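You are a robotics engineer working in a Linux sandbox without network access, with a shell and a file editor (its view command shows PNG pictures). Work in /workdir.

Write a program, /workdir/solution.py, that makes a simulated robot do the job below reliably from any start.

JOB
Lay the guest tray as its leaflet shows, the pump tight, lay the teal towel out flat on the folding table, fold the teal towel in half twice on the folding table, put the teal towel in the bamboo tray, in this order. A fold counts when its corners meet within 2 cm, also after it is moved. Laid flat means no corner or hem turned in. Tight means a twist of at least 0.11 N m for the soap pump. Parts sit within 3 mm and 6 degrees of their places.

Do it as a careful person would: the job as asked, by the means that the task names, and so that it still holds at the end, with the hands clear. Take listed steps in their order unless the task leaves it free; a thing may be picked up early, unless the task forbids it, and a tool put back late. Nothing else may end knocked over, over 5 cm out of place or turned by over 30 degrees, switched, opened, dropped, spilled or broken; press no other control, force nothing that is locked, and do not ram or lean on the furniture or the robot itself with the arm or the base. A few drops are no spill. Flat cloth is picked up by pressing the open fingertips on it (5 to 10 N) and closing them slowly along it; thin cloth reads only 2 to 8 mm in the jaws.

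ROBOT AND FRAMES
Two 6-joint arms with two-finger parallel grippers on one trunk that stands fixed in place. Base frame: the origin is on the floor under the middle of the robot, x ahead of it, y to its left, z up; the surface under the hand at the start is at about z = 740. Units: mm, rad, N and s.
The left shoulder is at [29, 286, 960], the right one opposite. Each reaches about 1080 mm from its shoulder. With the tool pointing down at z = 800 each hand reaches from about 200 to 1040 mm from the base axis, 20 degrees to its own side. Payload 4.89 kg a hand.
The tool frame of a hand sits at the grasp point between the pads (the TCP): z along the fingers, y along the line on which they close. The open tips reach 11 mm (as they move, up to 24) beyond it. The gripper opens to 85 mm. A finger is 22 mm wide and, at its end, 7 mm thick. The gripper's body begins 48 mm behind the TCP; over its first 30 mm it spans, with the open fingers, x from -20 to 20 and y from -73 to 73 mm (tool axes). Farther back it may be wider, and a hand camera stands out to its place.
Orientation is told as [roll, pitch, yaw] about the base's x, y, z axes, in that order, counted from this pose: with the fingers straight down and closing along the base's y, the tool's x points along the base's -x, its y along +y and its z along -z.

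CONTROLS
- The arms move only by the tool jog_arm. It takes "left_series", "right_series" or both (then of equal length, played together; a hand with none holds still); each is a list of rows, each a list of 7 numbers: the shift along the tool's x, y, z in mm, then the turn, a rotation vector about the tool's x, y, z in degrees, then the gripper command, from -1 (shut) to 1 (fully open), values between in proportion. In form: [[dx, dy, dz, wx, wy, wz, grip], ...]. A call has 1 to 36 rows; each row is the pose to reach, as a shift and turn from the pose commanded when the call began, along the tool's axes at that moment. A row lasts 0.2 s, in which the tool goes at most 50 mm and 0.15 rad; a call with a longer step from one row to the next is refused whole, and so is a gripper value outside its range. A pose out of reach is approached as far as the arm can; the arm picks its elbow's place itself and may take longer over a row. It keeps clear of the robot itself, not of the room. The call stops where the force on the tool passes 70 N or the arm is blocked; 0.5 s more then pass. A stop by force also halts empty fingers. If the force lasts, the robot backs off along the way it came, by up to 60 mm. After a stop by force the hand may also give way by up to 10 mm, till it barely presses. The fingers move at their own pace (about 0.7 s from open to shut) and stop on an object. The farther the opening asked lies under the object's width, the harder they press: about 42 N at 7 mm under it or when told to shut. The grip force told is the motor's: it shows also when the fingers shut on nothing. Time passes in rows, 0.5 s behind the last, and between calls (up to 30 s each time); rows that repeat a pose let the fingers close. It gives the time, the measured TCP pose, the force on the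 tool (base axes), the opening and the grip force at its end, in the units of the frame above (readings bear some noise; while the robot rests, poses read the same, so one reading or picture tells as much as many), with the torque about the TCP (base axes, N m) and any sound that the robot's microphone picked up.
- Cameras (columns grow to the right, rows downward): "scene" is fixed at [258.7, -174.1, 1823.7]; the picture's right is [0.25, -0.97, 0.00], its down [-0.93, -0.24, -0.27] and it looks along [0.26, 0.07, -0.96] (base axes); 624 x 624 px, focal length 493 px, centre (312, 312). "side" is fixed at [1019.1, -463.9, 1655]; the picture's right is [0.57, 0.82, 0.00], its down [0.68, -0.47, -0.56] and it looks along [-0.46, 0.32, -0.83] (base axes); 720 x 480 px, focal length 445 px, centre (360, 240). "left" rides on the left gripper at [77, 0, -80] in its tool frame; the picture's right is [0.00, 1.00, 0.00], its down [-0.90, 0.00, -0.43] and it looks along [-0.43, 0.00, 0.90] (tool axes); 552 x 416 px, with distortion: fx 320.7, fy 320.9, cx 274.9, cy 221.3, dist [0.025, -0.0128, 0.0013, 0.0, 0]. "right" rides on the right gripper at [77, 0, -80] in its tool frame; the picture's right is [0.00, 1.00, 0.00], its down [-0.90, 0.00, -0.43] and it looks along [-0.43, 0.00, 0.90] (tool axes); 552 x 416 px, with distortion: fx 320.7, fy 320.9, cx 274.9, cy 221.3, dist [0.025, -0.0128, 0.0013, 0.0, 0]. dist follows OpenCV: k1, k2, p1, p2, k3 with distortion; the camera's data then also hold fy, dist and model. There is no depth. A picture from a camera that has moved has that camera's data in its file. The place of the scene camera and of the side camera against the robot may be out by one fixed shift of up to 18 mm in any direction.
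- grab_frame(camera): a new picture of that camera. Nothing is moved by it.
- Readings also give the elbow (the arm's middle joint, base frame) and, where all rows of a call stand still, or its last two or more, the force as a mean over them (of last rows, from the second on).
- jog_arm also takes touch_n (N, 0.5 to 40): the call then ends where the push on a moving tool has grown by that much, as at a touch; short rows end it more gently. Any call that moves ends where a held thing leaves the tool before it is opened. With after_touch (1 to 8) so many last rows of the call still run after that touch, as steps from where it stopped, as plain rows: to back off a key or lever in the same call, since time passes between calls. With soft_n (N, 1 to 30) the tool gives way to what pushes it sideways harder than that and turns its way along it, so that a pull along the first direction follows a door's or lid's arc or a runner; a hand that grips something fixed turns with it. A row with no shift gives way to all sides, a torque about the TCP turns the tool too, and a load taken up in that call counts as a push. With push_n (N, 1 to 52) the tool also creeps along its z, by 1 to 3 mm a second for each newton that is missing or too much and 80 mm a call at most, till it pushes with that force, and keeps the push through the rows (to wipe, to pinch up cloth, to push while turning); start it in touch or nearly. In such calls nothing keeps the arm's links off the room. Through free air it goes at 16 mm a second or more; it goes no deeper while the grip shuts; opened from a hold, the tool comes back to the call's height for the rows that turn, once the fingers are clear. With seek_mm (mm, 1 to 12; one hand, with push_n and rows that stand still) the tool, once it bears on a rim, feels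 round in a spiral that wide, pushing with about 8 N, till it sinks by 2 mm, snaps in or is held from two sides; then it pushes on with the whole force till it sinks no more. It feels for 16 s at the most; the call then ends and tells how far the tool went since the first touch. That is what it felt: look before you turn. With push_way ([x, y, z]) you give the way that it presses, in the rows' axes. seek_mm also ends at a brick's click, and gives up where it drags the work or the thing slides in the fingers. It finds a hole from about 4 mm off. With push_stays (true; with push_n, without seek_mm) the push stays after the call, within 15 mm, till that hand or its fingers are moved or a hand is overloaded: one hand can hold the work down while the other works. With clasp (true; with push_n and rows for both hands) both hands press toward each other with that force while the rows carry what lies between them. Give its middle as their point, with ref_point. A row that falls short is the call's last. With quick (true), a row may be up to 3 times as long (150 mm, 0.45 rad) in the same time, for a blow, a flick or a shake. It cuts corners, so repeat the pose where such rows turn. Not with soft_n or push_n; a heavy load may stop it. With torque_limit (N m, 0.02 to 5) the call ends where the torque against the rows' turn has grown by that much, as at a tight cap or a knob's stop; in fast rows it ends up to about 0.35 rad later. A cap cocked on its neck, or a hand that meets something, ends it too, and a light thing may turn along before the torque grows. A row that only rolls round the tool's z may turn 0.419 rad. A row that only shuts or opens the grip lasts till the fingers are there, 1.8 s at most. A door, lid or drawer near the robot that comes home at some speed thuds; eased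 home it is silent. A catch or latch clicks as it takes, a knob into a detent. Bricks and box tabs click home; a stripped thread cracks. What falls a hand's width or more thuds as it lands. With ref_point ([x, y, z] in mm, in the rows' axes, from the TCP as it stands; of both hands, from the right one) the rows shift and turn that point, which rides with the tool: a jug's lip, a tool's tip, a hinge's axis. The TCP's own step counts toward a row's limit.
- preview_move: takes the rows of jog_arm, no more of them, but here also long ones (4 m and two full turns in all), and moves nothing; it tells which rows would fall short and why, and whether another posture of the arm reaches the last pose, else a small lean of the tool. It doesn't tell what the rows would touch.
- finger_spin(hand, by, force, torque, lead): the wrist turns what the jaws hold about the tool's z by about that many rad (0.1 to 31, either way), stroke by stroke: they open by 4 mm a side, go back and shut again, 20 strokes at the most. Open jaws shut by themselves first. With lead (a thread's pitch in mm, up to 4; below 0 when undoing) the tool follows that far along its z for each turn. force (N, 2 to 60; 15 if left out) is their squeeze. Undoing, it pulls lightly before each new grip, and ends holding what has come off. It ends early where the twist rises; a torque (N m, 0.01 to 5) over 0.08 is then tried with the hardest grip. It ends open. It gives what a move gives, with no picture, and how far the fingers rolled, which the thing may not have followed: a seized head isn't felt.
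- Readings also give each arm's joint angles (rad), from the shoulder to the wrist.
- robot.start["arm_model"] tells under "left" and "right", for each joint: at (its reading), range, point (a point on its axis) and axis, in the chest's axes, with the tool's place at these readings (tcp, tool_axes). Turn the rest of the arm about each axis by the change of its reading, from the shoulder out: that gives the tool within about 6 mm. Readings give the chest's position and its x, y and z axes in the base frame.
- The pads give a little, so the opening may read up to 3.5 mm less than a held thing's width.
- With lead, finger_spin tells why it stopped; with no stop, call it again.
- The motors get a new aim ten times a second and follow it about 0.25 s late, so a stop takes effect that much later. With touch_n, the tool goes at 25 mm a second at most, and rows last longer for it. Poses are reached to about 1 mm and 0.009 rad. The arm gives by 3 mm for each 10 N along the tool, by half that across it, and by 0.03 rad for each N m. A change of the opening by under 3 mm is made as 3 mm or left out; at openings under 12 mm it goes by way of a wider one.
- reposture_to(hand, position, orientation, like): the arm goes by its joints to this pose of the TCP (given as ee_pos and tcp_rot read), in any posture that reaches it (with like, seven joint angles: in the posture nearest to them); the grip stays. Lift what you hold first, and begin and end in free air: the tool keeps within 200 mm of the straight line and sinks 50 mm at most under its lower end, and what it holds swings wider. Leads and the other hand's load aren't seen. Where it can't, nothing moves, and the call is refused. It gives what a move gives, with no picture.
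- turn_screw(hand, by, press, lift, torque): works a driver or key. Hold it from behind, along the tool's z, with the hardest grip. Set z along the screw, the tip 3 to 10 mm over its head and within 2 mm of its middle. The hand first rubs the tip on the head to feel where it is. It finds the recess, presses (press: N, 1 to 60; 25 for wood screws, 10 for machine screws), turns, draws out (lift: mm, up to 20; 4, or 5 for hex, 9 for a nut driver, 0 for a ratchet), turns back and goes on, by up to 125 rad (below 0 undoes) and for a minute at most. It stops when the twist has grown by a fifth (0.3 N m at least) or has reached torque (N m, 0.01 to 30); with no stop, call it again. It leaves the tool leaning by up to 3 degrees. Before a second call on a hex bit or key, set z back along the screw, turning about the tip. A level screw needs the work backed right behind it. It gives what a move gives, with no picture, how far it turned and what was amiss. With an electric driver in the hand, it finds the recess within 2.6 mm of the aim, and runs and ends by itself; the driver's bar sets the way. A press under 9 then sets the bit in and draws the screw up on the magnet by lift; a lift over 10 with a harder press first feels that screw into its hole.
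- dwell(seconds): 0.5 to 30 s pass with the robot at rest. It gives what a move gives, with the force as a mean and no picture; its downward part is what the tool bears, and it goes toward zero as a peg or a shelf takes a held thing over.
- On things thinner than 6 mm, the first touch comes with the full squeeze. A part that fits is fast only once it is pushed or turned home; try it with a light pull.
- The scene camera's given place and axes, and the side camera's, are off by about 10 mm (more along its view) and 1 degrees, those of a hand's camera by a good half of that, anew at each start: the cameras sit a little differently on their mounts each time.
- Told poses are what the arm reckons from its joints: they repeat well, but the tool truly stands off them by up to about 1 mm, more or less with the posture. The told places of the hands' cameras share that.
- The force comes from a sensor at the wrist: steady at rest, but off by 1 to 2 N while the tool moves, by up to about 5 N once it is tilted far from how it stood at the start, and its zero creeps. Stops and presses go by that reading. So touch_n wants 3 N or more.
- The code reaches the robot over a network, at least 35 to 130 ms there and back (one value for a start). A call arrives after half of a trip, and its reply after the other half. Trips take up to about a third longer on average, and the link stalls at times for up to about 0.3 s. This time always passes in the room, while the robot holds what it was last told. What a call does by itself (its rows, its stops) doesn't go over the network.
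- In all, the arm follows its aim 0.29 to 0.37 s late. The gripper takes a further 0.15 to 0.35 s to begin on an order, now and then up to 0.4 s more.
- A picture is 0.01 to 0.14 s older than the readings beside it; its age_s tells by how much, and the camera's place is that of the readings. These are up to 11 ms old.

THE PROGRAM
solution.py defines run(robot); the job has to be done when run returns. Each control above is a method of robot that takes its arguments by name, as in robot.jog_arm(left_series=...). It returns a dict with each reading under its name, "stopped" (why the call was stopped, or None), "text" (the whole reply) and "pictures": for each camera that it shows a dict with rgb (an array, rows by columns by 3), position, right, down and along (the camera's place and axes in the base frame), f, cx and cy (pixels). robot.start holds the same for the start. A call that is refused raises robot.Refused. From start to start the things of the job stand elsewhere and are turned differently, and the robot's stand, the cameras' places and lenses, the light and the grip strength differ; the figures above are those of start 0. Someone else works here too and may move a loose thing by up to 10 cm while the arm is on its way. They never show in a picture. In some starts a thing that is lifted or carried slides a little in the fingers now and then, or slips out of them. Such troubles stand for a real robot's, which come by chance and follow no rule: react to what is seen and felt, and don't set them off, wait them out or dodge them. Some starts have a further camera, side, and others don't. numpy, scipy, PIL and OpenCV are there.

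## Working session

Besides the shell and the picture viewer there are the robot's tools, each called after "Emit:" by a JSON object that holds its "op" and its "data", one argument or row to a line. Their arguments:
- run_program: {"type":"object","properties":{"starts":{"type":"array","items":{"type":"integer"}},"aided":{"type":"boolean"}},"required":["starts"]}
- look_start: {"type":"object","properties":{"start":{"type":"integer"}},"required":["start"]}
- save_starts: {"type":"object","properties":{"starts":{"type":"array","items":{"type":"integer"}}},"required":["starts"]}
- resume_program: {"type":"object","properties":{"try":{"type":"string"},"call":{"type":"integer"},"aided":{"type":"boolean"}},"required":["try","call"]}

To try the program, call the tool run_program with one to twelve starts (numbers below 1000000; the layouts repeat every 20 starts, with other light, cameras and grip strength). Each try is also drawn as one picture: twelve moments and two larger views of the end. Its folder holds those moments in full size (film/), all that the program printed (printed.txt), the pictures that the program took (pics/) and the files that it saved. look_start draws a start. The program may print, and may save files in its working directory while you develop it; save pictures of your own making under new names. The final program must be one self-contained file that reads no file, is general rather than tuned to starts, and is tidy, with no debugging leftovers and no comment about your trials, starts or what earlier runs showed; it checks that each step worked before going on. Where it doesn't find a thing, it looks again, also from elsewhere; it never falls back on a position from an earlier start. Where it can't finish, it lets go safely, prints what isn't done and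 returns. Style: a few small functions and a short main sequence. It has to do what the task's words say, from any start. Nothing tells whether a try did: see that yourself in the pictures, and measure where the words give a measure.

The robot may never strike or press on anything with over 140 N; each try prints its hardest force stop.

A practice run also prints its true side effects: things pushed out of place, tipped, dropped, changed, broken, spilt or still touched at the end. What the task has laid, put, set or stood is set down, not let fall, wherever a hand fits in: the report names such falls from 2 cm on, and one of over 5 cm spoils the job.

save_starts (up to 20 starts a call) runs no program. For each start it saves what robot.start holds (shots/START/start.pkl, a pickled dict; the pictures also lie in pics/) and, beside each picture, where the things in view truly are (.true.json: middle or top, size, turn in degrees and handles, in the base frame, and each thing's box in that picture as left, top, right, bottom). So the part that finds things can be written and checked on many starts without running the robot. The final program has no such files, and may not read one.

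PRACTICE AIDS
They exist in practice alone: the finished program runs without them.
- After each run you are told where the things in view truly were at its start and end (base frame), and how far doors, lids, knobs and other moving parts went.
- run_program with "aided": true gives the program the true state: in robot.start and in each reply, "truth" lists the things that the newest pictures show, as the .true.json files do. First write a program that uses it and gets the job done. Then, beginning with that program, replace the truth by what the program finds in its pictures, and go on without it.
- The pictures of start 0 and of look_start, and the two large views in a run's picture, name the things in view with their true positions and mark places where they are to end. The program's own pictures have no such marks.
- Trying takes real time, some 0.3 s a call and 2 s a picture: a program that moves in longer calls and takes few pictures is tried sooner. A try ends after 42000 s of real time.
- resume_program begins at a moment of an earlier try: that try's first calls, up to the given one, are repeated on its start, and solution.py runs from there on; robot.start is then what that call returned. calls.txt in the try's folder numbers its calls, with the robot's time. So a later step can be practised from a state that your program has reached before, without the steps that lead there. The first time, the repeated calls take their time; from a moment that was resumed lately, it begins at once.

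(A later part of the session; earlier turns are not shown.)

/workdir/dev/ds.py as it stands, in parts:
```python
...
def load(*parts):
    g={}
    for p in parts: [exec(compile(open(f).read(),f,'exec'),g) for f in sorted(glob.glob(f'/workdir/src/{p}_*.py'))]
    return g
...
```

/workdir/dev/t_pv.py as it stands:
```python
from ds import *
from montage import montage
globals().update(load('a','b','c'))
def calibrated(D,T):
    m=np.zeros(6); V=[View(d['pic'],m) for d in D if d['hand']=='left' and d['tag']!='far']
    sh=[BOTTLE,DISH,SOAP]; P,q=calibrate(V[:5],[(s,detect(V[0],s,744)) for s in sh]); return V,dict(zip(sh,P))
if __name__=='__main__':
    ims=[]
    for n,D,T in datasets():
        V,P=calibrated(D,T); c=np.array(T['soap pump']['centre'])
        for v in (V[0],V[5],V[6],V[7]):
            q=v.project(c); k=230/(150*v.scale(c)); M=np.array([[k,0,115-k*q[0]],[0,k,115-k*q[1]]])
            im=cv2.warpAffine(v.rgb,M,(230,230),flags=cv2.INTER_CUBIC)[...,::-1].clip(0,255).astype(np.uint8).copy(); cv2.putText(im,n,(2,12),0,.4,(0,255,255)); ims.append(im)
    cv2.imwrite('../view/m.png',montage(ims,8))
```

```bash
cd /workdir; cat src/f_parts.py src/g_pump.py dev/dbg.py dev/e1.py dev/ds.py dev/build.sh dev/logs.sh
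```

```text
# ---------------------------------------------------------------- bottle, dish and soap

Part = namedtuple("Part", "shape place rim grip")
BOTTLE_PART = Part(BOTTLE, (110.9, 60, 5), 15, 72)
DISH_PART = Part(DISH, (110.9, -42, 5), 15, 34)
SOAP_PART = Part(SOAP, (110.9, -42, 27), 5, 30)
CARRY = TABLE + 135


def far_limit(rig):
    """How far ahead the table is free of the leaflet."""
    return rig.places[TRAY.name][0] + 175


def free_spot(rig, hands):
    """The roomiest spot of bare table that these hands reach."""
    cells = np.insert(CELLS, 2, CLEAR + 50, axis=2)
    spare = np.min([spare_reach(hand, cells) for hand in hands], 0)
    worth = room(rig.bare) - 0.03 * abs(CELLS[..., 1]) + np.minimum(spare - 20, 0) - 0.5 * (CELLS[..., 0] - far_limit(rig) + 110).clip(0)
    return CELLS[np.unravel_index(worth.argmax(), worth.shape)]


def let_go(rig, hand):
    rig.grip(hand, min(85, rig.width(hand) + 16))
    rig.move(hand, at(rig.position(hand), max(rig.position(hand)[2] + 60, CLEAR)))


def set_aside(rig, hand):
    """Stands what the hand holds on a free spot that both hands reach."""
    spot = free_spot(rig, HANDS)
    rig.travel(hand, at(spot, max(rig.position(hand)[2], CLEAR + 20)), rig.axes(hand))
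    rig.move(hand, at(spot, TABLE + 120))
    rig.move(hand, at(spot, TABLE + 10), touch_n=4)
    let_go(rig, hand)
    return spot


def free_hands(rig):
    """Sets down whatever is still held, and lifts both hands clear."""
    for hand in HANDS:
        try:
            if rig.opening[hand] == 0 and rig.width(hand) > 2:
                set_aside(rig, hand)
        except (Trouble, rig.robot.Refused):
            pass
        let_go(rig, hand)


def close_on(rig, hand, position, axes, width):
    """Lowers the open hand round a thing of this width and grips it."""
    rig.opening[hand] = min(85, width + 22)
    rig.travel(hand, position - 45 * axes[:, 2], axes)
    if rig.move(hand, position, axes, touch_n=6):
        raise Trouble("the fingers met something on their way down")
    rig.settle(hand, position, axes)
    if abs(rig.grip(hand, 0) - width + 1.5) > 3.5:
        note("width", rig.width(hand), width)
        rig.grip(hand, min(85, width + 22))
        raise Trouble("the fingers did not close on the thing")


def insert(rig, hand, part):
    """Lowers the held part into its place, feeling for it if it meets the rim."""
    tray = rig.places[TRAY.name]
    seat, axes = placed(part.place, tray) + UP * part.grip, tool_axes(tray[3] + np.pi / 2)
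    rig.travel(hand, at(seat, CARRY + part.grip), axes)
    rig.move(hand, seat + UP * (part.rim + 25), axes)
    if not rig.move(hand, seat + UP * (part.rim + 3), axes, touch_n=6):
        rig.settle(hand, seat + UP * (part.rim + 3), axes, part.grip)
        rig.shift(hand, -UP * (part.rim + 12), touch_n=6)
    note("inserted", part.shape.name, rig.position(hand) - seat)
    if part.rim > 10 and rig.position(hand)[2] > seat[2] + 7:
        rig.steps(hand, np.zeros((3, 6)), push_n=10, seek_mm=4)
        note("sought", rig.position(hand) - seat, rig.state["stopped"])
    if rig.position(hand)[2] > seat[2] + 12:
        rig.move(hand, at(seat, CARRY + part.grip))
        rig.places[part.shape.name] = np.r_[set_aside(rig, hand), TABLE, tray[3]]
        raise Trouble(f"the {part.shape.name} did not go into its place")
    rig.places[part.shape.name] = np.r_[placed(part.place, tray), tray[3]]
    let_go(rig, hand)


def is_seated(rig, part):
    tray = view_tray(rig)
    showing = part.shape._replace(size=np.subtract(part.shape.size, UP * part.rim))
    goal = np.r_[placed(part.place, tray) + UP * part.rim, tray[3]]
    pose, share = fit_pose(close_views(rig, "right", goal[:3] + UP * showing.size[2]), showing, goal, 1)
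    note("seated", part.shape.name, (pose - goal) * [1, 1, 1, 57.3], share)
    rig.places[part.shape.name] = (pose + goal) / 2 - np.r_[UP * part.rim, 0]
    return share > 0.5 and norm(pose[:2] - goal[:2]) < 2.5 and pose[2] < goal[2] + 6 and abs(pose[3] - goal[3]) < 0.08


def carrier(rig, part, point):
    """The hand that takes a thing from point: the right one if it reaches that far."""
    return "right" if spare_reach("right", at(point, CARRY + part.grip)) > 10 else "left"


def pick_part(rig, part):
    pose, hand = locate(rig, part.shape, lambda point: carrier(rig, part, point))
    pose[3] = wrap(pose[3], np.pi / 2 if part.shape is BOTTLE else np.pi)
    close_on(rig, hand, pose[:3] + UP * part.grip, tool_axes(pose[3] + np.pi / 2), part.shape.size[0])
    rig.move(hand, at(pose, CARRY + part.grip))
    return hand, pose


def lay_part(rig, part):
    """Brings a part to its place in the bamboo tray, by way of the table if neither hand reaches both."""
    hand, pose = pick_part(rig, part)
    if spare_reach(hand, at(placed(part.place, rig.places[TRAY.name]), CARRY + part.grip)) < 10:
        rig.places[part.shape.name] = np.r_[set_aside(rig, hand), TABLE, pose[3]]
        hand, _ = pick_part(rig, part)
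    insert(rig, hand, part)
    if not is_seated(rig, part):
        raise Trouble(f"the {part.shape.name} does not sit in its place")


# ---------------------------------------------------------------- mounting the pump

COLLAR, COLLAR_WIDTH, PITCH = 76.0, 30.0, 3.0
TIP_IN_STAND, TIP_ON_NECK = TABLE + 14, TABLE + 37


def neck(rig):
    return rig.places[BOTTLE.name][:3]


def round_views(rig, hand, target, distance):
    return [rig.glance(hand, target, distance, yaw) for yaw in (0, -1, 1)]


def pump_on_bottle(rig):
    place = neck(rig)
    pump, value = standing_pump(round_views(rig, "right", at(place, TABLE + 110), 200), place, TIP_ON_NECK, 8)
    note("on bottle", pump.tip - place, np.degrees(wrap(pump.spout - rig.places[TRAY.name][3] - np.pi)), value)
    return pump if value > 0.42 else None


def check_standing(rig, pump):
    """Looks closely with the hand that reaches the pump and, if possible, the bottle too."""
    hand = max(HANDS, key=lambda each: min(spare_reach(each, at(point, CLEAR + 30)) for point in (pump.tip, neck(rig))))
    hand = hand if spare_reach(hand, at(pump.tip, CLEAR + 30)) > 0 else OTHER[hand]
    return hand, *standing_pump(round_views(rig, hand, pump.tip + UP * 80, 200), pump.tip, TIP_IN_STAND, 15)


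def check_lying(rig, pump, limit):
    """Looks closely from above and from both sides."""
    middle = pump.tip + 40 * pump.axis
    hand = "left" if spare_reach("left", at(middle, CLEAR)) > 40 else "right"
    views = [rig.glance(hand, middle, 250, bearing(pump.axis) + quarter * np.pi / 2, lean)
             for quarter, lean in ((1, -0.3), (0, 0.15), (-1, -0.3))]
    return hand, *lying_pump(views, middle, limit)


def find_pump(rig):
    """The loose pump, standing or lying, and the hand that is to take it."""
    limit = far_limit(rig)
    for spot in lookouts(rig.places["pump"])[:LOOKS]:
        views = round_views(rig, nearer_hand(spot), spot, 400)
        pump, value = standing_pump(views, spot, TIP_IN_STAND, 150)
        note("standing", pump.tip, pump.spout, value)
        if value > 0.38 and norm(pump.tip[:2] - neck(rig)[:2]) > 40:
            hand, pump, value = check_standing(rig, pump)
            note("close", pump.tip, pump.spout, value)
            if value > 0.45:
                return pump, hand
        pump, value = lying_pump(views, spot, limit)
        note("lying", pump.tip, pump.axis, value)
        if value > 0.35:
            hand, pump, value = check_lying(rig, pump, limit)
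            note("close", pump.tip, pump.axis, value)
            if value > 0.55:
                return pump, hand
    raise Trouble("the pump is not to be seen")


def grip_collar(rig, hand, pump, near):
    close_on(rig, hand, pump.tip + UP * COLLAR, tool_axes(wrap(pump.spout, np.pi, near)), COLLAR_WIDTH)


def grip_tube(rig, hand, pump):
    """Grips the lying pump by its tube, trying other points of it if the fingers meet something."""
    axes = tool_axes(bearing(pump.axis))
    rig.opening[hand] = 22
    for along in (30, 20, 38, 11):
        point = pump.tip + along * pump.axis
        low = at(point, max(point[2] - 9, TABLE + 1) + tip_reach(0))
        rig.travel(hand, low + UP * 45, axes)
        touched = rig.move(hand, low, axes, touch_n=4)
        note("tube", along, touched, rig.position(hand) - low)
        if rig.position(hand)[2] - tip_reach(0) < point[2] - 4.5:
            rig.shift(hand, UP * touched)
            if 2 < rig.grip(hand, 0) < 8:
                return
            note("width", rig.width(hand))
            rig.grip(hand, 22)
            break
        rig.move(hand, low + UP * 45)
    raise Trouble("the pump's tube could not be gripped")


def hand_over(rig, pump):
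    """The left hand, which holds the tube, tilts the pump's head toward the right hand, which takes the collar."""
    axes, spot = rig.axes("left"), at(free_spot(rig, HANDS), TABLE + 170)
    collar, axis = (pump.tip + COLLAR * pump.axis - rig.position("left")) @ axes * [1, 0, 1], pump.axis @ axes
    lean = np.pi / 4 - np.arcsin(pump.axis[2]) / 2
    giving = tool_axes(-np.pi / 2, -lean)
    rig.travel("left", spot - giving @ collar, giving)
    spot, way = rig.position("left") + rig.axes("left") @ collar, -unit(rig.axes("left") @ (axis * [1, 0, 1]))
    sideways = unit(np.cross(way, [-1, 0, 0]))
    taking = np.c_[np.cross(sideways, way), sideways, way]
    rig.opening["right"] = COLLAR_WIDTH + 22
    rig.fly("right", spot - 70 * way, taking)
    rig.look("right")
    if rig.move("right", spot, taking, touch_n=6):
        raise Trouble("the right hand met the pump")
    rig.settle("right", spot, taking)
    rig.look("right"), rig.look("left")
    if abs(rig.grip("right", 0) - COLLAR_WIDTH + 1.5) > 3.5:
        note("width", rig.width("right"))
        rig.grip("right", 85)
        rig.shift("right", -70 * way)
        raise Trouble("the right hand did not get the collar")
    note("handed", rig.force("left"), rig.force("right"))
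    rig.grip("left", 30)
    rig.shift("left", -70 * rig.axes("left")[:, 2])


def screwing_axes(rig, hand):
    return tool_axes(swing(hand, neck(rig)) + np.pi / 2)


def drop_in(rig, hand):
    """Lowers the pump's tube into the bottle."""
    seat, axes = at(neck(rig), TIP_ON_NECK + COLLAR), screwing_axes(rig, hand)
    rig.travel(hand, seat + UP * 100, axes)
    for x, y in ((0, 0), (4, 0), (-4, 0), (0, 4), (0, -4), (8, 0), (-8, 0), (12, 0), (-12, 0)):
        over = seat + axes @ [x, y, -72]
        rig.move(hand, over, axes)
        rig.settle(hand, over, axes, COLLAR)
        touched = rig.shift(hand, -UP * 32, touch_n=3)
        note("drop", x, y, touched, rig.position(hand) - seat)
        if not touched:
            return
        rig.move(hand, at(rig.position(hand), over[2]))
    raise Trouble("the pump's tube did not go into the bottle")


def seat_collar(rig, hand):
    """Lowers the collar onto the neck and feels for the start of the thread."""
    seat = at(neck(rig), TIP_ON_NECK + COLLAR)
    if not rig.move(hand, seat + UP * 14, touch_n=4):
        rig.settle(hand, seat + UP * 14, rig.axes(hand))
        rig.shift(hand, -UP * 28, touch_n=4)
    note("dropped", rig.position(hand) - seat, rig.force(hand))
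    rig.steps(hand, np.zeros((3, 6)), push_n=8, seek_mm=3)
    note("sought", rig.position(hand) - seat, rig.force(hand), (rig.state["stopped"] or "")[30:60])


def twist(rig, hand, angle):
    """Turns the held collar clockwise; tells whether it became tight."""
    goal, rest = rig.yaw(hand) - angle, rig.state[hand + "_ft_torque"][2]
    for _ in range(4):
        degrees = np.degrees(rig.yaw(hand) - goal)
        turns = np.linspace(0, degrees, int(abs(degrees) / 10) + 2)[1:]
        if not rig.steps(hand, np.outer(turns, [0, 0, 0, 0, 0, 1]), torque_limit=0.2, push_n=5):
            break
        note("twist", np.degrees(rig.yaw(hand) - goal), rig.state[hand + "_ft_torque"], rest)
        if abs(rig.state[hand + "_ft_torque"][2] - rest) > 0.14:
            return True
    return False


def screw_tight(rig, hand):
    """Turns the collar half a turn at a time until it is tight."""
    start, axes, turned = at(rig.position(hand), TIP_ON_NECK + COLLAR), rig.axes(hand), 0
    for _ in range(7):
        yaw = rig.yaw(hand)
        tight = twist(rig, hand, np.pi)
        turned += yaw - rig.yaw(hand)
        note("stroke", np.degrees(turned), rig.position(hand) - start, rig.state[hand + "_ft_torque"], rig.force(hand), tight)
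        if tight:
            return let_go(rig, hand)
        rig.grip(hand, 85)
        rig.move(hand, start - UP * turned * PITCH / (2 * np.pi), axes)
        rig.settle(hand, start - UP * turned * PITCH / (2 * np.pi), axes)
        rig.grip(hand, 0)
    let_go(rig, hand)
    raise Trouble("the pump does not get tight")


def mount_pump(rig):
    pump, hand = find_pump(rig)
    rig.places["pump"] = pump.tip
    if pump.spout is None:
        grip_tube(rig, hand, pump)
        hand_over(rig, pump)
        hand = "right"
    else:
        grip_collar(rig, hand, pump, 0)
        rig.shift(hand, UP * 110)
    drop_in(rig, hand)
    seat_collar(rig, hand)
    screw_tight(rig, hand)
    pump_on_bottle(rig)


# ---- development aids
import pickle
def log(*a):
    with open('log.txt','a') as f: print(*[np.round(x,2).tolist() if isinstance(x,(np.ndarray,float,np.floating)) else x for x in a],file=f)
def st(rig,h,tag=''):
    l=rig.state; log(tag,h,'t',l['time_s'],l[h+'_ee_pos'],l[h+'_tcp_rot'],'F',l[h+'_wrist_force'],'T',l[h+'_ft_torque'],'w',l[h+'_gripper_width'],l[h+'_grasp_force'],(l['stopped'] or '')[:90],{k:v for k,v in l.items() if 'sound' in k or 'heard' in k} or '')
TRUTH={}
def truth(rig,cam='scene'):
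    r=rig.robot.grab_frame(camera=cam); t=r.get('truth') or []
    for x in (t['things'] if isinstance(t,dict) else t):
        if 'centre' in x: TRUTH[x['name']]=x
    return TRUTH
def tpose(t): return np.array([*t['centre'][:2],t['foot_top_z'][0],np.radians(t['yaw']+90)])
def tshow(rig,*names,cam='scene'):
    truth(rig,cam)
    for n in names: log('  truth',n,{k:v for k,v in TRUTH.get(n,{}).items() if k not in('name','size','box')})
RIG=[]
def note(*a): log('%6.1f'%RIG[0].state['time_s'],*a)
_init=Rig.__init__
def _i(s,r): _init(s,r); RIG[:]=[s]
Rig.__init__=_i
def tbrief(rig,*names,cam='scene'):
    truth(rig,cam)
    for n in names:
        t=TRUTH.get(n)
        if t: log('   truth',n,t['centre'],'yaw',t['yaw']+90,'tilt',t.get('tilt'),t['foot_top_z'])
_note=note
def note(*a):
    _note(*a)
    if a[0] in ('stroke','dropped') or (a[0]=='sought' and len(a)>3):
        rig=RIG[0]; h=min(HANDS,key=lambda h:rig.position(h)[2]); truth(rig,h); t=TRUTH['soap pump']; b=TRUTH['square soap bottle']
        log('       pump',np.round(np.array(t['centre'][:2])+8.5*heading(np.radians(t['yaw']+90))-b['centre'][:2],0),'yaw',wrap(t['yaw']-b['yaw'],360),'tilt',t['tilt'],t['foot_top_z'],'bottle',b['centre'],np.round(rig.position(h)[:2]-b['centre'][:2],1))
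LOOKS=2
def run(robot):
    rig=Rig(robot); N=('bamboo tray','square soap bottle','soap pump','soap dish','guest soap')
    try:
        attempt(rig,survey,tries=2)
        view_tray(rig)
        attempt(rig,lay_part,BOTTLE_PART,tries=3)
        attempt(rig,mount_pump,tries=1)
        note('DONE')
    except Trouble as t: note('FAILED',t)
import pickle,glob,sys,numpy as np
np.set_printoptions(precision=2,suppress=True,linewidth=220)
def load(*parts):
    g={}
    for p in parts: [exec(compile(open(f).read(),f,'exec'),g) for f in sorted(glob.glob(f'/workdir/src/{p}_*.py'))]
    return g
def datasets():
    for f in sorted(glob.glob('/workdir/runs/008*/data.pkl')):
        D=pickle.load(open(f,'rb')); T={}
        for d in D:
            for x in d['truth']:
                if 'centre' in x: T[x['name']]=x
                elif x['name']=='folding table': T['table']=x
        yield f[-12:-9],D,T
def tpose(t): return np.array([*t['centre'][:2],t['foot_top_z'][0],np.radians(t['yaw']+90)])
NAMES={'bamboo tray':'bamboo tray','bottle':'square soap bottle','dish':'soap dish','soap':'guest soap'}
import json,re,cv2
def run_views(g,run,hand):
    "all pictures of a hand in a run as (call, View), with the logged mount"
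    m=np.zeros(6)
    try:
        x=re.findall(r'calibration %s \S+ (\[.*?\])'%hand,open(f'/workdir/runs/{run}/log.txt').read())
        if x: m=np.array(eval(x[-1]))/[1,1,1,1000,1000,1000]
    except FileNotFoundError: pass
    out={}
    for f in sorted(glob.glob(f'/workdir/runs/{run}/pics/*_{hand}.png')):
        out[int(f.split('/')[-1].split('_')[0])]=(f,m)
    return out
def mkview(g,fm,**k):
    f,m=fm; p=json.load(open(f[:-4]+'.json')); p['rgb']=cv2.imread(f)[...,::-1]; return g['View'](p,m,**k)
#!/bin/bash
cd /workdir
if [ -n "$1" ]; then cat $(ls src/*.py | grep -v z_main) dev/dbg.py "$@" > solution.py; else cat src/*.py > solution.py; fi
python3 -c "import ast;ast.parse(open('/workdir/solution.py').read())"
#!/bin/bash
# usage: logs.sh RUN [egrep pattern] [width]
for d in $(ls -d /workdir/runs/$1_start* | sort -V); do echo "== ${d##*/}"; grep -v "^{" $d/log.txt | grep -E "${2:-.}" | cut -c1-${3:-150}; done
```

```bash
cd /workdir; dev/logs.sh 015 "lying|close|tube|width|trouble|FAILED|handed|drop" 170; for s in 1 3 9; do echo; tail -12 runs/015_start$s/calls.txt | cut -c1-260; done
```

```text
== 015_start0
 128.1 close [564.92, 186.1, 754.0] 3.05 0.63
 148.7 drop 0 0 False [0.63, -0.56, 40.3]
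 154.7 dropped [0.73, 0.04, 2.8] [0.5, -0.5, 0.3]
== 015_start1
 156.2 lying [445.57, 311.79, 772.95] [0.76, 0.65, -0.04] 0.51
 172.7 close [438.99, 304.75, 785.98] [0.68, 0.63, -0.36] 0.95
 184.2 tube 30 False [0.08, 0.55, -0.42]
 188.3 trouble mount_pump stopped in row 6 (left hand): the held thing left the tool; the commanded pose is now the measured one
 192.8 FAILED stopped in row 6 (left hand): the held thing left the tool; the commanded pose is now the measured one
== 015_start3
 114.6 lying [609.7, 93.04, 750.75] [-0.95, 0.29, 0.11] 0.87
 139.2 close [607.19, 94.85, 755.32] [-0.96, 0.27, 0.02] 0.93
 156.0 tube 30 False [-0.12, 0.5, -0.63]
 159.7 trouble mount_pump stopped in row 4 (left hand): the held thing left the tool; the commanded pose is now the measured one
 163.8 FAILED stopped in row 4 (left hand): the held thing left the tool; the commanded pose is now the measured one
== 015_start5
 111.9 lying [463.41, 254.58, 742.11] [-0.36, 0.73, 0.58] 0.77
 138.6 close [461.1, 253.01, 755.98] [-0.28, 0.96, -0.02] 0.9
 149.8 tube 30 True [-0.03, 0.01, 5.82]
 155.3 tube 20 True [0.25, 0.0, 5.38]
 160.8 tube 38 True [0.33, -0.06, 5.8]
 165.8 tube 11 True [0.91, 0.14, 24.47]
 166.7 trouble mount_pump the pump's tube could not be gripped
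 171.1 FAILED the pump's tube could not be gripped
== 015_start7
 137.4 close [618.94, 264.98, 754.0] 3.14 0.52
 161.0 drop 0 0 False [-0.15, 0.29, 39.4]
 163.9 dropped [0.05, 0.09, 4.5] [-0.3, 0.5, 0.9]
== 015_start9
 117.6 lying [493.27, 337.24, 792.9] [-0.13, -0.89, -0.44] 0.97
 140.1 close [492.6, 337.02, 792.51] [-0.1, -0.88, -0.47] 0.97
 157.9 tube 30 False [0.56, -0.16, 0.48]
 173.9 handed [0.4, -0.8, 3.9] [-1.4, -1.4, -1.6]
 183.5 trouble mount_pump stopped in row 8 (right hand): the held thing left the tool; the commanded pose is now the measured one
 188.5 FAILED stopped in row 8 (right hand): the held thing left the tool; the commanded pose is now the measured one

91 168.6 s grab_frame
92 172.7 s jog_arm
93 172.8 s grab_frame
94 181.7 s jog_arm
95 184.2 s jog_arm
96 185.2 s jog_arm
97 186.5 s jog_arm
98 188.3 s jog_arm
99 189.6 s jog_arm
100 190.8 s jog_arm
101 191.7 s jog_arm
102 192.8 s jog_arm

69 139.2 s jog_arm
70 139.3 s grab_frame
71 150.9 s jog_arm
72 153.6 s jog_arm
73 156.0 s jog_arm
74 156.8 s jog_arm
75 158.3 s jog_arm
76 159.7 s jog_arm
77 160.9 s jog_arm
78 161.9 s jog_arm
79 162.8 s jog_arm
80 163.8 s jog_arm

82 172.2 s jog_arm
83 172.3 s grab_frame
84 172.4 s grab_frame
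85 173.9 s jog_arm
86 175.4 s jog_arm
87 176.6 s jog_arm
88 181.4 s jog_arm
89 183.5 s jog_arm
90 184.8 s jog_arm
91 185.9 s jog_arm
92 187.4 s jog_arm
93 188.5 s jog_arm
```

View /workdir/start0/pics/000_side.png

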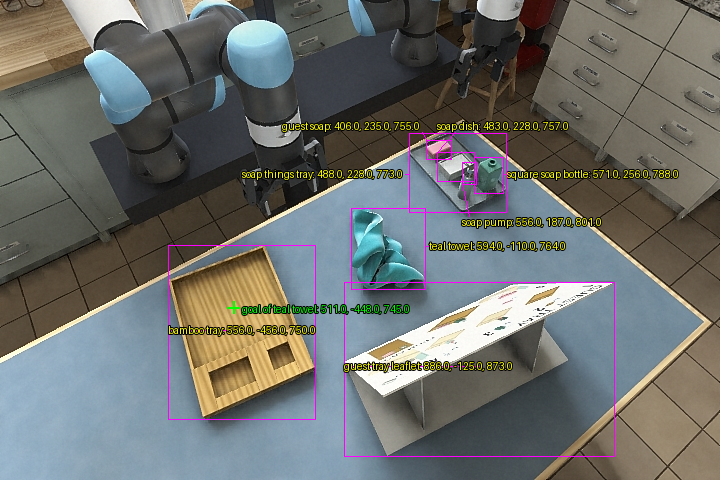

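```bash
cd /workdir; ls runs/015_start1 runs/015_start1/film; ls runs/015_start1/pics | tail -8; cat runs/015_start1/printed.txt | head; ls runs/015_start9/pics | tail -8; cat dev/montage.py dev/crop.py
```

```text
runs/015_start1:
calls.txt
film
film.png
log.txt
pics
printed.txt
solution.py

runs/015_start1/film:
00_0s.png
01_15s.png
02_34s.png
03_47s.png
04_69s.png
05_80s.png
06_98s.png
07_111s.png
08_130s.png
09_148s.png
10_182s.png
11_193s.png
110_left.json
110_left.png
112_left.json
112_left.png
115_left.json
115_left.png
117_left.json
117_left.png
092_left.json
092_left.png
102_right.json
102_right.png
105_right.json
105_right.png
106_left.json
106_left.png
import sys,cv2,numpy as np
def montage(ims,cols,size=None):
    if size: ims=[cv2.resize(i,size,interpolation=cv2.INTER_AREA) for i in ims]
    h=max(i.shape[0] for i in ims); w=max(i.shape[1] for i in ims)
    rows=(len(ims)+cols-1)//cols
    out=np.zeros((rows*h,cols*w,3),np.uint8)
    for k,i in enumerate(ims):
        out[k//cols*h:k//cols*h+i.shape[0],k%cols*w:k%cols*w+i.shape[1]]=i
    return out
if __name__=='__main__':
    out,cols,scale=sys.argv[1],int(sys.argv[2]),float(sys.argv[3])
    ims=[]
    for f in sys.argv[4:]:
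        i=cv2.imread(f); i=cv2.resize(i,None,fx=scale,fy=scale,interpolation=cv2.INTER_AREA if scale<1 else cv2.INTER_CUBIC)
        cv2.putText(i,'/'.join(f.split('/')[-3:]),(3,12),0,0.4,(0,255,255),1); ims.append(i)
    cv2.imwrite(out,montage(ims,cols))
import sys,cv2,numpy as np
from montage import montage
# out cols size  file:x,y,r ...
out,cols,size=sys.argv[1],int(sys.argv[2]),int(sys.argv[3]); ims=[]
for a in sys.argv[4:]:
    f,c=a.split(':'); x,y,r=map(int,c.split(','))
    i=cv2.copyMakeBorder(cv2.imread(f),r,r,r,r,0)[y:y+2*r,x:x+2*r]
    ims.append(cv2.resize(i,(size,size),interpolation=cv2.INTER_CUBIC))
cv2.imwrite(out,montage(ims,cols))
```

View /workdir/runs/015_start1/film.png

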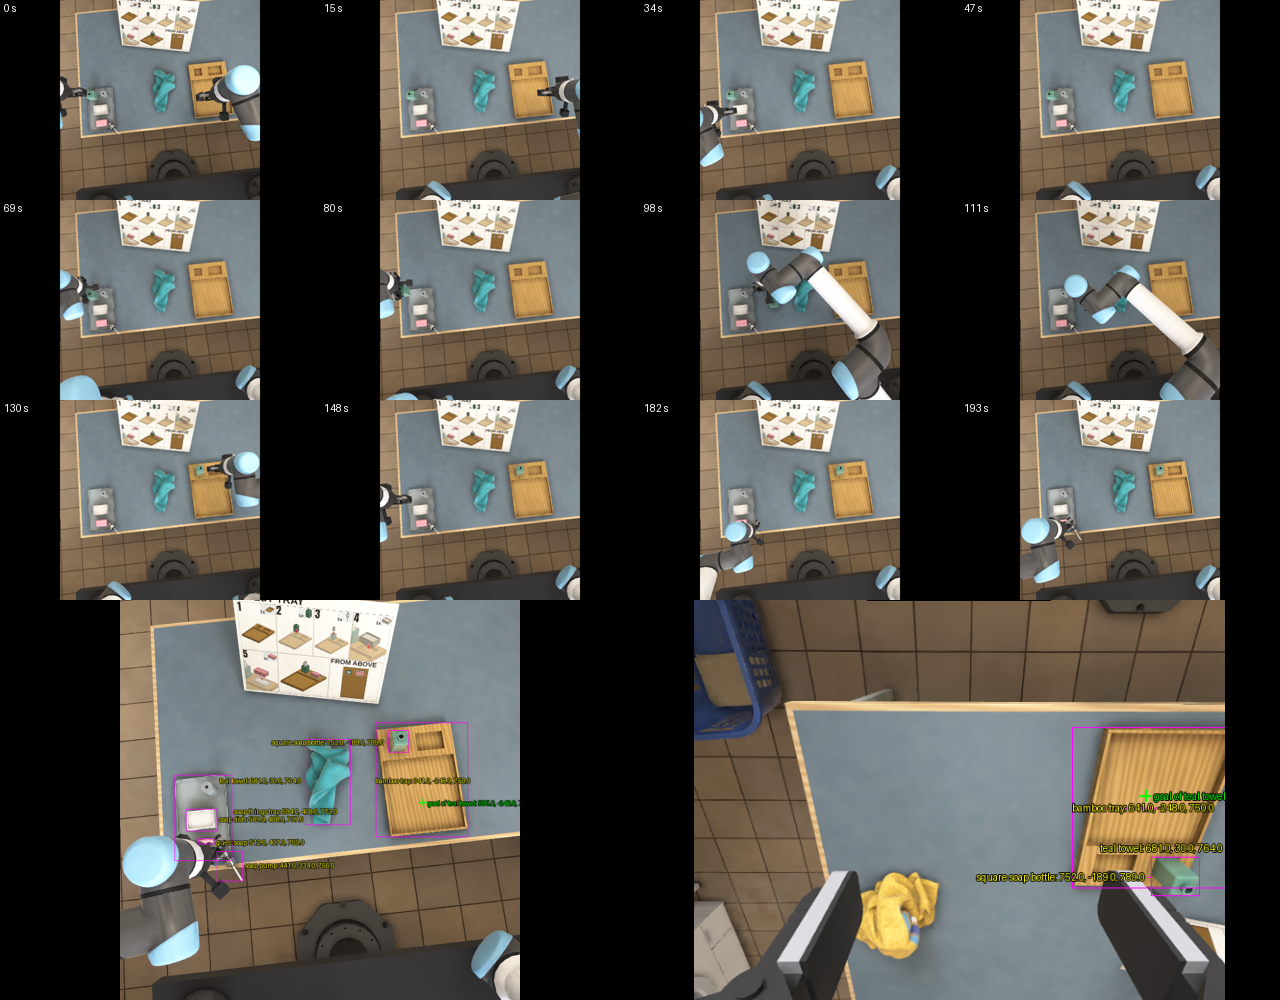

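```bash
cd /workdir; for r in 011 012 013 014 015; do dev/logs.sh $r "left the tool|inserted|handed|tube " 110; done
```

```text
== 011_start0
up right t 78.3 [564.5, 186.0, 940.7] [-0.002, -0.005, -0.087] F [0.2, -0.1, 0.6] T [0.0, 0.01, -0.01] w 18.9 
turned right t 105.4 [674.9, -415.7, 856.8] [-0.002, -0.004, -0.396] F [0.1, -0.2, 1.2] T [0.03, -0.01, 0.03] 
stopped in row 3 (right hand): the held thing left the tool; the commanded pose is now the measured one ['stop
up right t 126.9 [482.6, 228.8, 888.2] [0.003, 0.0, 1.487] F [0.3, 0.2, 0.9] T [-0.05, 0.06, 0.0] w 34.7 1.7 s
== 011_start6
== 011_start8
up right t 63.6 [523.6, 222.6, 940.8] [-0.002, 0.0, -0.002] F [-0.6, 0.3, 0.0] T [-0.04, -0.08, -0.03] w 0.0 1
turned right t 165.5 [606.8, -351.5, 857.2] [-0.003, 0.003, -0.176] F [-0.3, 0.0, 1.3] T [-0.04, -0.03, -0.01]
stopped in row 3 (right hand): the held thing left the tool; the commanded pose is now the measured one ['stop
== 011_start11
== 012_start0
== 013_start0
  93.6 inserted bottle [0.36, 0.1, -3.0]
 156.1 tube 30 True [0.98, -0.08, 14.24]
 161.6 tube 20 True [0.86, 0.66, 13.61]
 166.8 tube 38 True [0.93, 0.28, 14.58]
 171.9 tube 12 True [0.5, 0.09, 18.36]
 172.8 trouble mount_pump the pump's tube could not be gripped
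 227.2 tube 30 True [0.41, 0.44, 15.46]
 232.5 tube 20 True [0.7, -0.5, 15.31]
 237.7 tube 38 True [0.21, -0.53, 15.48]
 242.8 tube 12 True [0.61, -0.34, 20.09]
 243.7 trouble mount_pump the pump's tube could not be gripped
 302.1 tube 30 True [0.24, -0.56, 14.8]
 307.4 tube 20 True [0.56, -0.12, 14.51]
 312.6 tube 38 True [0.27, -0.29, 15.32]
 317.7 tube 12 True [0.83, -0.89, 19.2]
 318.6 trouble mount_pump the pump's tube could not be gripped
 323.5 FAILED the pump's tube could not be gripped
== 013_start1
 145.9 inserted bottle [0.18, -0.03, 13.7]
 207.6 inserted bottle [0.22, 0.14, 1.5]
 253.3 inserted bottle [-0.04, -0.01, 1.0]
== 013_start2
  85.9 inserted bottle [-0.1, 0.3, 0.5]
 138.9 inserted bottle [-0.01, 0.42, 2.0]
 182.1 inserted bottle [0.25, -0.12, 0.4]
 358.7 inserted dish [-0.03, -0.1, 14.3]
 410.1 inserted soap [0.65, 0.25, 1.5]
== 013_start3
  81.4 inserted bottle [-0.03, -0.06, -1.0]
 146.3 tube 30 False [-1.87, -2.54, 59.34]
 153.8 tube 20 False [-3.37, -2.07, 50.27]
 161.1 tube 38 False [1.52, -3.16, 50.16]
 168.1 tube 12 False [-6.96, -0.95, 60.16]
 168.9 trouble mount_pump the pump's tube could not be gripped
 234.0 tube 30 False [-1.19, -3.17, 58.59]
 240.6 tube 20 False [-5.6, -1.79, 68.95]
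 247.2 tube 38 False [5.39, -4.39, 69.5]
 254.6 tube 12 False [-6.39, -1.87, 49.45]
 255.4 trouble mount_pump the pump's tube could not be gripped
 320.8 tube 30 False [-0.89, -2.57, 54.46]
 327.3 tube 20 False [-4.79, -1.61, 69.95]
 334.2 tube 38 False [4.1, -4.48, 59.71]
 340.7 tube 12 False [-7.78, 0.0, 69.81]
 341.7 trouble mount_pump the pump's tube could not be gripped
 346.1 FAILED the pump's tube could not be gripped
== 013_start5
  82.8 inserted bottle [0.55, 0.44, 14.7]
 134.5 inserted bottle [0.67, 0.61, 1.9]
 244.1 tube 30 True [0.65, -0.21, 41.8]
 248.4 tube 20 True [-0.29, -0.67, 36.4]
 252.7 tube 38 True [0.36, -0.92, 34.9]
 258.3 tube 12 True [-0.1, 0.04, 29.4]
 260.0 trouble mount_pump the pump's tube could not be gripped
 315.2 tube 30 True [-0.9, -0.3, 41.8]
 319.4 tube 20 True [0.15, -0.15, 37.8]
 323.6 tube 38 True [0.4, -0.1, 37.8]
 328.1 tube 12 True [-0.05, 0.35, 30.5]
 328.9 trouble mount_pump the pump's tube could not be gripped
 384.6 tube 30 True [-0.33, -0.89, 41.8]
 388.9 tube 20 True [-0.47, -0.86, 35.6]
 393.3 tube 38 True [-0.13, -0.43, 32.8]
 397.9 tube 12 True [0.23, -0.12, 26.48]
 398.8 trouble mount_pump the pump's tube could not be gripped
 403.2 FAILED the pump's tube could not be gripped
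== 013_start9
  90.8 inserted bottle [0.16, 0.16, 1.1]
 135.1 inserted bottle [0.14, -0.31, 2.5]
 179.9 inserted bottle [0.46, 0.07, 3.7]
== 014_start0
  90.4 inserted bottle [-0.03, -0.35, 0.2]
== 014_start1
 124.2 inserted bottle [0.03, -0.31, 1.5]
 195.0 tube 30 False [0.35, 0.24, -0.23]
 219.1 handed [2.3, 1.6, 0.0] [-0.9, -2.6, 0.3]
== 014_start3
  82.6 inserted bottle [-0.74, 0.61, -0.2]
 164.2 tube 30 False [-0.22, 0.11, -0.06]
 183.9 handed [-2.2, 0.1, -1.0] [0.7, 1.5, 2.0]
== 014_start4
 135.7 inserted bottle [0.27, 0.3, 0.3]
== 014_start5
  81.5 inserted bottle [0.72, 0.14, 1.3]
 161.3 tube 30 True [0.06, -0.5, 5.17]
 172.3 trouble mount_pump stopped in row 1 (left hand): the held thing left the tool; the commanded pose is no
== 014_start9
  86.7 inserted bottle [0.15, 0.38, 4.6]
== 015_start0
  79.5 inserted bottle [0.73, -0.41, 3.7]
== 015_start1
 123.2 inserted bottle [-0.11, 0.54, 0.2]
 184.2 tube 30 False [0.08, 0.55, -0.42]
 188.3 trouble mount_pump stopped in row 6 (left hand): the held thing left the tool; the commanded pose is no
 192.8 FAILED stopped in row 6 (left hand): the held thing left the tool; the commanded pose is now the measur
== 015_start3
  79.7 inserted bottle [-0.28, -0.64, 18.1]
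 156.0 tube 30 False [-0.12, 0.5, -0.63]
 159.7 trouble mount_pump stopped in row 4 (left hand): the held thing left the tool; the commanded pose is no
 163.8 FAILED stopped in row 4 (left hand): the held thing left the tool; the commanded pose is now the measur
== 015_start5
  79.7 inserted bottle [0.4, -0.16, 1.5]
 149.8 tube 30 True [-0.03, 0.01, 5.82]
 155.3 tube 20 True [0.25, 0.0, 5.38]
 160.8 tube 38 True [0.33, -0.06, 5.8]
 165.8 tube 11 True [0.91, 0.14, 24.47]
 166.7 trouble mount_pump the pump's tube could not be gripped
 171.1 FAILED the pump's tube could not be gripped
== 015_start7
  87.5 inserted bottle [0.23, -0.81, 0.4]
== 015_start9
  82.0 inserted bottle [0.42, -0.18, 3.4]
 157.9 tube 30 False [0.56, -0.16, 0.48]
 173.9 handed [0.4, -0.8, 3.9] [-1.4, -1.4, -1.6]
 183.5 trouble mount_pump stopped in row 8 (right hand): the held thing left the tool; the commanded pose is n
 188.5 FAILED stopped in row 8 (right hand): the held thing left the tool; the commanded pose is now the measu
```

```bash
cd /workdir; python3 dev/montage.py view/m.png 3 0.9 runs/015_start9/pics/10[256]_*.png runs/014_start1/pics/$(ls runs/014_start1/pics | grep png | tail -3 | head -1) runs/014_start1/pics/$(ls runs/014_start1/pics | grep png | tail -2 | head -1)  runs/014_start1/pics/$(ls runs/014_start1/pics | grep png | tail -1); ls runs/014_start1/pics | grep png | tail -8
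```

```text
262_right.png
266_left.png
268_left.png
270_left.png
273_right.png
275_right.png
278_right.png
285_right.png
```

```bash
cd /workdir; ls -la view/m.png; ls runs/015_start9/pics | grep png | tail -5; ls runs/014_start1/pics | grep png | tail -30 | tr '\n' ' '
```

```text
-rw-r--r-- 1 agent agent 1513649 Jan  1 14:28 view/m.png
088_left.png
092_left.png
102_right.png
105_right.png
106_left.png
099_right.png 101_right.png 104_right.png 106_right.png 109_right.png 112_left.png 115_left.png 117_left.png 120_left.png 122_left.png 124_left.png 133_right.png 141_right.png 142_left.png 157_right.png 159_right.png 161_right.png 169_right.png 171_right.png 174_right.png 258_right.png 260_right.png 262_right.png 266_left.png 268_left.png 270_left.png 273_right.png 275_right.png 278_right.png 285_right.png 
```

View /workdir/view/m.png

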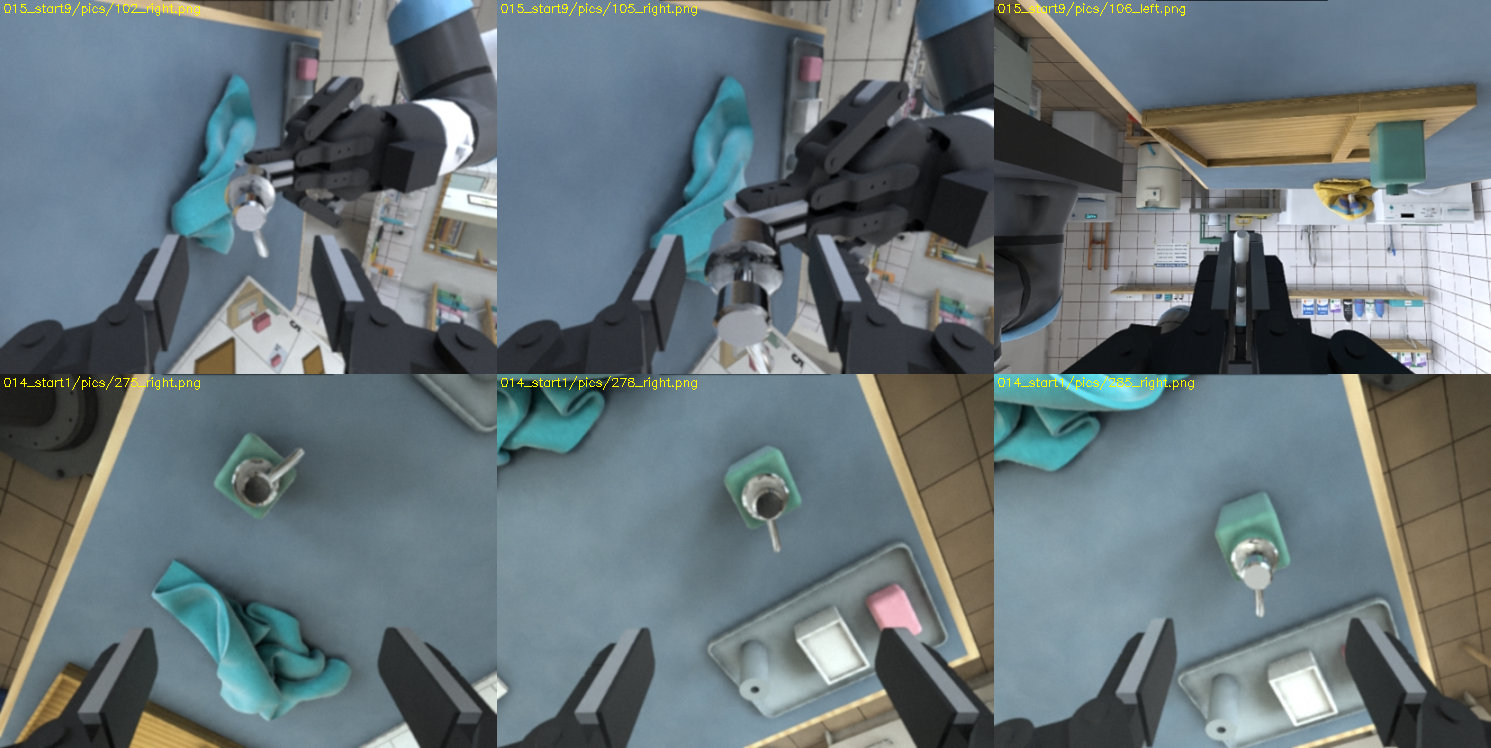

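```bash
cd /workdir; dev/logs.sh 015 "on bottle|stroke|pump \[|sought" 170 | head -40; cat dev/t_pump2.py; python3 - <<'E'
import json,glob
for s in range(20):
    T={}
    for f in glob.glob(f'/workdir/shots/{s}/pics/*.true.json'):
        d=json.load(open(f)); 
        for x in (d['things'] if isinstance(d,dict) else d): T[x['name']]=x
    p=T.get('soap pump',{}); t=T.get('bamboo tray',{})
    print(s,p.get('centre'),p.get('yaw'),p.get('tilt'),p.get('foot_top_z'),'tray',t.get('centre'),t.get('yaw'))
E
```

```text
== 015_start0
       pump [-0.0, -1.0] yaw 87.0 tilt 3 [780.0, 876.0] bottle [676.0, -416.0, 789.0] [0.2, 0.1]
 172.2 sought [0.63, -2.06, -1.9] [-0.1, 3.7, 9.1] 
       pump [0.0, -1.0] yaw 90.0 tilt 1 [777.0, 872.0] bottle [676.0, -417.0, 789.0] [0.1, -1.0]
 176.9 stroke 180.88 [-0.1, -0.5, -3.6] [0.17, -0.12, 0.04] [0.9, 1.9, 4.4] False
       pump [-0.0, 1.0] yaw -89.0 tilt 0 [776.0, 870.0] bottle [676.0, -418.0, 789.0] [0.0, -0.5]
 192.8 stroke 361.02 [0.2, 0.4, -2.9] [0.25, -0.09, 0.03] [1.6, 1.6, 3.8] False
       pump [0.0, -1.0] yaw 91.0 tilt 1 [774.0, 869.0] bottle [676.0, -418.0, 789.0] [0.3, 0.4]
 212.5 stroke 541.22 [-0.1, 0.2, -3.9] [0.1, -0.18, 0.03] [1.7, 1.8, 2.9] False
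       pump [-0.0, -0.0] yaw -89.0 tilt 1 [773.0, 867.0] bottle [676.0, -418.0, 789.0] [0.0, 0.2]
 233.1 stroke 721.12 [0.3, 1.1, -5.9] [0.0, 0.1, 0.02] [-0.5, 0.3, 4.8] False
       pump [0.0, -1.0] yaw 92.0 tilt 0 [771.0, 865.0] bottle [676.0, -417.0, 789.0] [0.4, 0.1]
 249.6 stroke 734.7 [-0.5, 0.1, -6.1] [0.07, 0.02, -0.18] [-0.9, -1.8, 1.5] True
       pump [0.0, -1.0] yaw 88.0 tilt 0 [771.0, 865.0] bottle [676.0, -416.0, 789.0] [-0.4, -1.9]
 264.4 on bottle [-0.05, -0.26, 31.27] 90.38 0.51
== 015_start1
== 015_start3
  84.2 sought [-1.68, -0.54, 4.0] stopped in row 3 (right hand): it sank and bears again, or is held from two sides; the commanded pose is now the measured one
== 015_start5
== 015_start7
       pump [1.0, 1.0] yaw 37.0 tilt 2 [780.0, 876.0] bottle [696.0, -183.0, 789.0] [-0.2, 0.5]
 181.2 sought [0.95, 0.69, 1.4] [-3.5, -1.6, 9.0] 
       pump [0.0, 0.0] yaw 39.0 tilt 9 [778.0, 878.0] bottle [697.0, -183.0, 789.0] [-0.3, 1.1]
 185.7 stroke 181.0 [-0.1, 0.6, -2.8] [-0.08, 0.09, 0.02] [-1.6, -1.4, 3.5] False
       pump [0.0, 0.0] yaw -137.0 tilt 0 [776.0, 870.0] bottle [696.0, -183.0, 789.0] [0.6, 1.7]
 204.5 stroke 361.08 [-0.7, -1.1, -2.7] [0.03, 0.2, 0.0] [-3.0, -1.0, 5.3] False
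       pump [-0.0, 1.0] yaw 43.0 tilt 1 [774.0, 869.0] bottle [697.0, -182.0, 789.0] [-1.0, -1.0]
 221.1 stroke 541.1 [-0.5, -0.8, -4.7] [-0.07, 0.12, 0.01] [-2.6, -2.4, 3.8] False
       pump [0.0, 0.0] yaw -137.0 tilt 1 [773.0, 867.0] bottle [697.0, -182.0, 789.0] [-0.8, -0.7]
 240.2 stroke 720.67 [-1.6, -1.3, -6.2] [0.02, 0.03, 0.1] [-1.5, 0.1, 4.4] False
       pump [0.0, -0.0] yaw 48.0 tilt 0 [771.0, 866.0] bottle [696.0, -183.0, 789.0] [-0.9, -0.2]
 255.9 stroke 731.38 [0.4, 0.0, -6.0] [-0.02, -0.18, -0.21] [-1.5, 0.3, 1.3] True
       pump [-0.0, -0.0] yaw 38.0 tilt 0 [771.0, 865.0] bottle [696.0, -183.0, 789.0] [1.1, 1.1]
 274.4 on bottle [-0.56, -0.38, 31.21] 38.6 0.54
== 015_start9
from ds import *
import time
g=load('a','b','c'); globals().update(g)
from t_pv import calibrated
def show(tag,V,mid,tr=None,lim=900):
    t=time.time(); p,v=lying_pump(V,np.array(mid,float),lim)
    print(tag,'%.2f'%v,np.round(p.tip),p.axis,'%.1fs'%(time.time()-t), '' if tr is None else (np.round(p.tip+47*p.axis-tr['centre']),tr['tilt']))
for run,sets in (('013_start0',[((85,87,90),(483,228)),((92,95,97),(460,230))]),('013_start5',[((126,128,131),(432,211)),((133,135,138),(450,295))]),
    ('014_start4',[((132,135,137),(490,290))]),('014_start9',[((91,94,96),(440,370)),((99,101,105),(490,300))]),('014_start5',[((96,100,102),(450,290))])):
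    P=run_views(g,run,'left')
    for ids,mid in sets: show(run+str(ids),[mkview(g,P[i]) for i in ids],mid)
for n,D,T in datasets():
    V,P=calibrated(D,T); show(n+'far',V[:3],T['soap dish']['centre'],T['soap pump'])
0 [556.0, 187.0, 801.0] -95.0 0 [754.0, 848.0] tray None -100.0
1 [465.0, 342.0, 769.0] 43.0 111 [738.0, 799.0] tray None -90.0
2 [565.0, 325.0, 801.0] -83.0 0 [754.0, 848.0] tray None -95.0
3 [561.0, 100.0, 751.0] -106.0 90 [728.0, 775.0] tray None -103.0
4 [390.0, 370.0, 764.0] -37.0 104 [737.0, 791.0] tray None -95.0
5 [440.0, 295.0, 752.0] -165.0 90 [728.0, 775.0] tray None -72.0
6 [463.0, 303.0, 801.0] -90.0 0 [754.0, 848.0] tray None -67.0
7 [612.0, 265.0, 801.0] -89.0 0 [754.0, 848.0] tray None -68.0
8 [515.0, 223.0, 801.0] -90.0 0 [754.0, 848.0] tray None -87.0
9 [496.0, 294.0, 771.0] -126.0 118 [731.0, 812.0] tray None -79.0
10 [358.0, 326.0, 768.0] 60.0 110 [730.0, 805.0] tray None -83.0
11 [519.0, 142.0, 801.0] -96.0 0 [754.0, 848.0] tray None -71.0
12 [612.0, 335.0, 801.0] -87.0 0 [754.0, 848.0] tray None -66.0
13 [448.0, 303.0, 751.0] 173.0 90 [727.0, 775.0] tray None -93.0
14 [524.0, 271.0, 764.0] 84.0 92 [738.0, 789.0] tray None -109.0
15 [561.0, 380.0, 801.0] -90.0 0 [754.0, 848.0] tray None -76.0
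16 [367.0, 316.0, 770.0] -70.0 104 [732.0, 808.0] tray None -74.0
17 [381.0, 243.0, 768.0] 128.0 111 [735.0, 801.0] tray None -99.0
18 [623.0, 328.0, 801.0] -88.0 0 [754.0, 848.0] tray None -83.0
19 [542.0, 305.0, 751.0] -101.0 90 [728.0, 775.0] tray None -85.0
```

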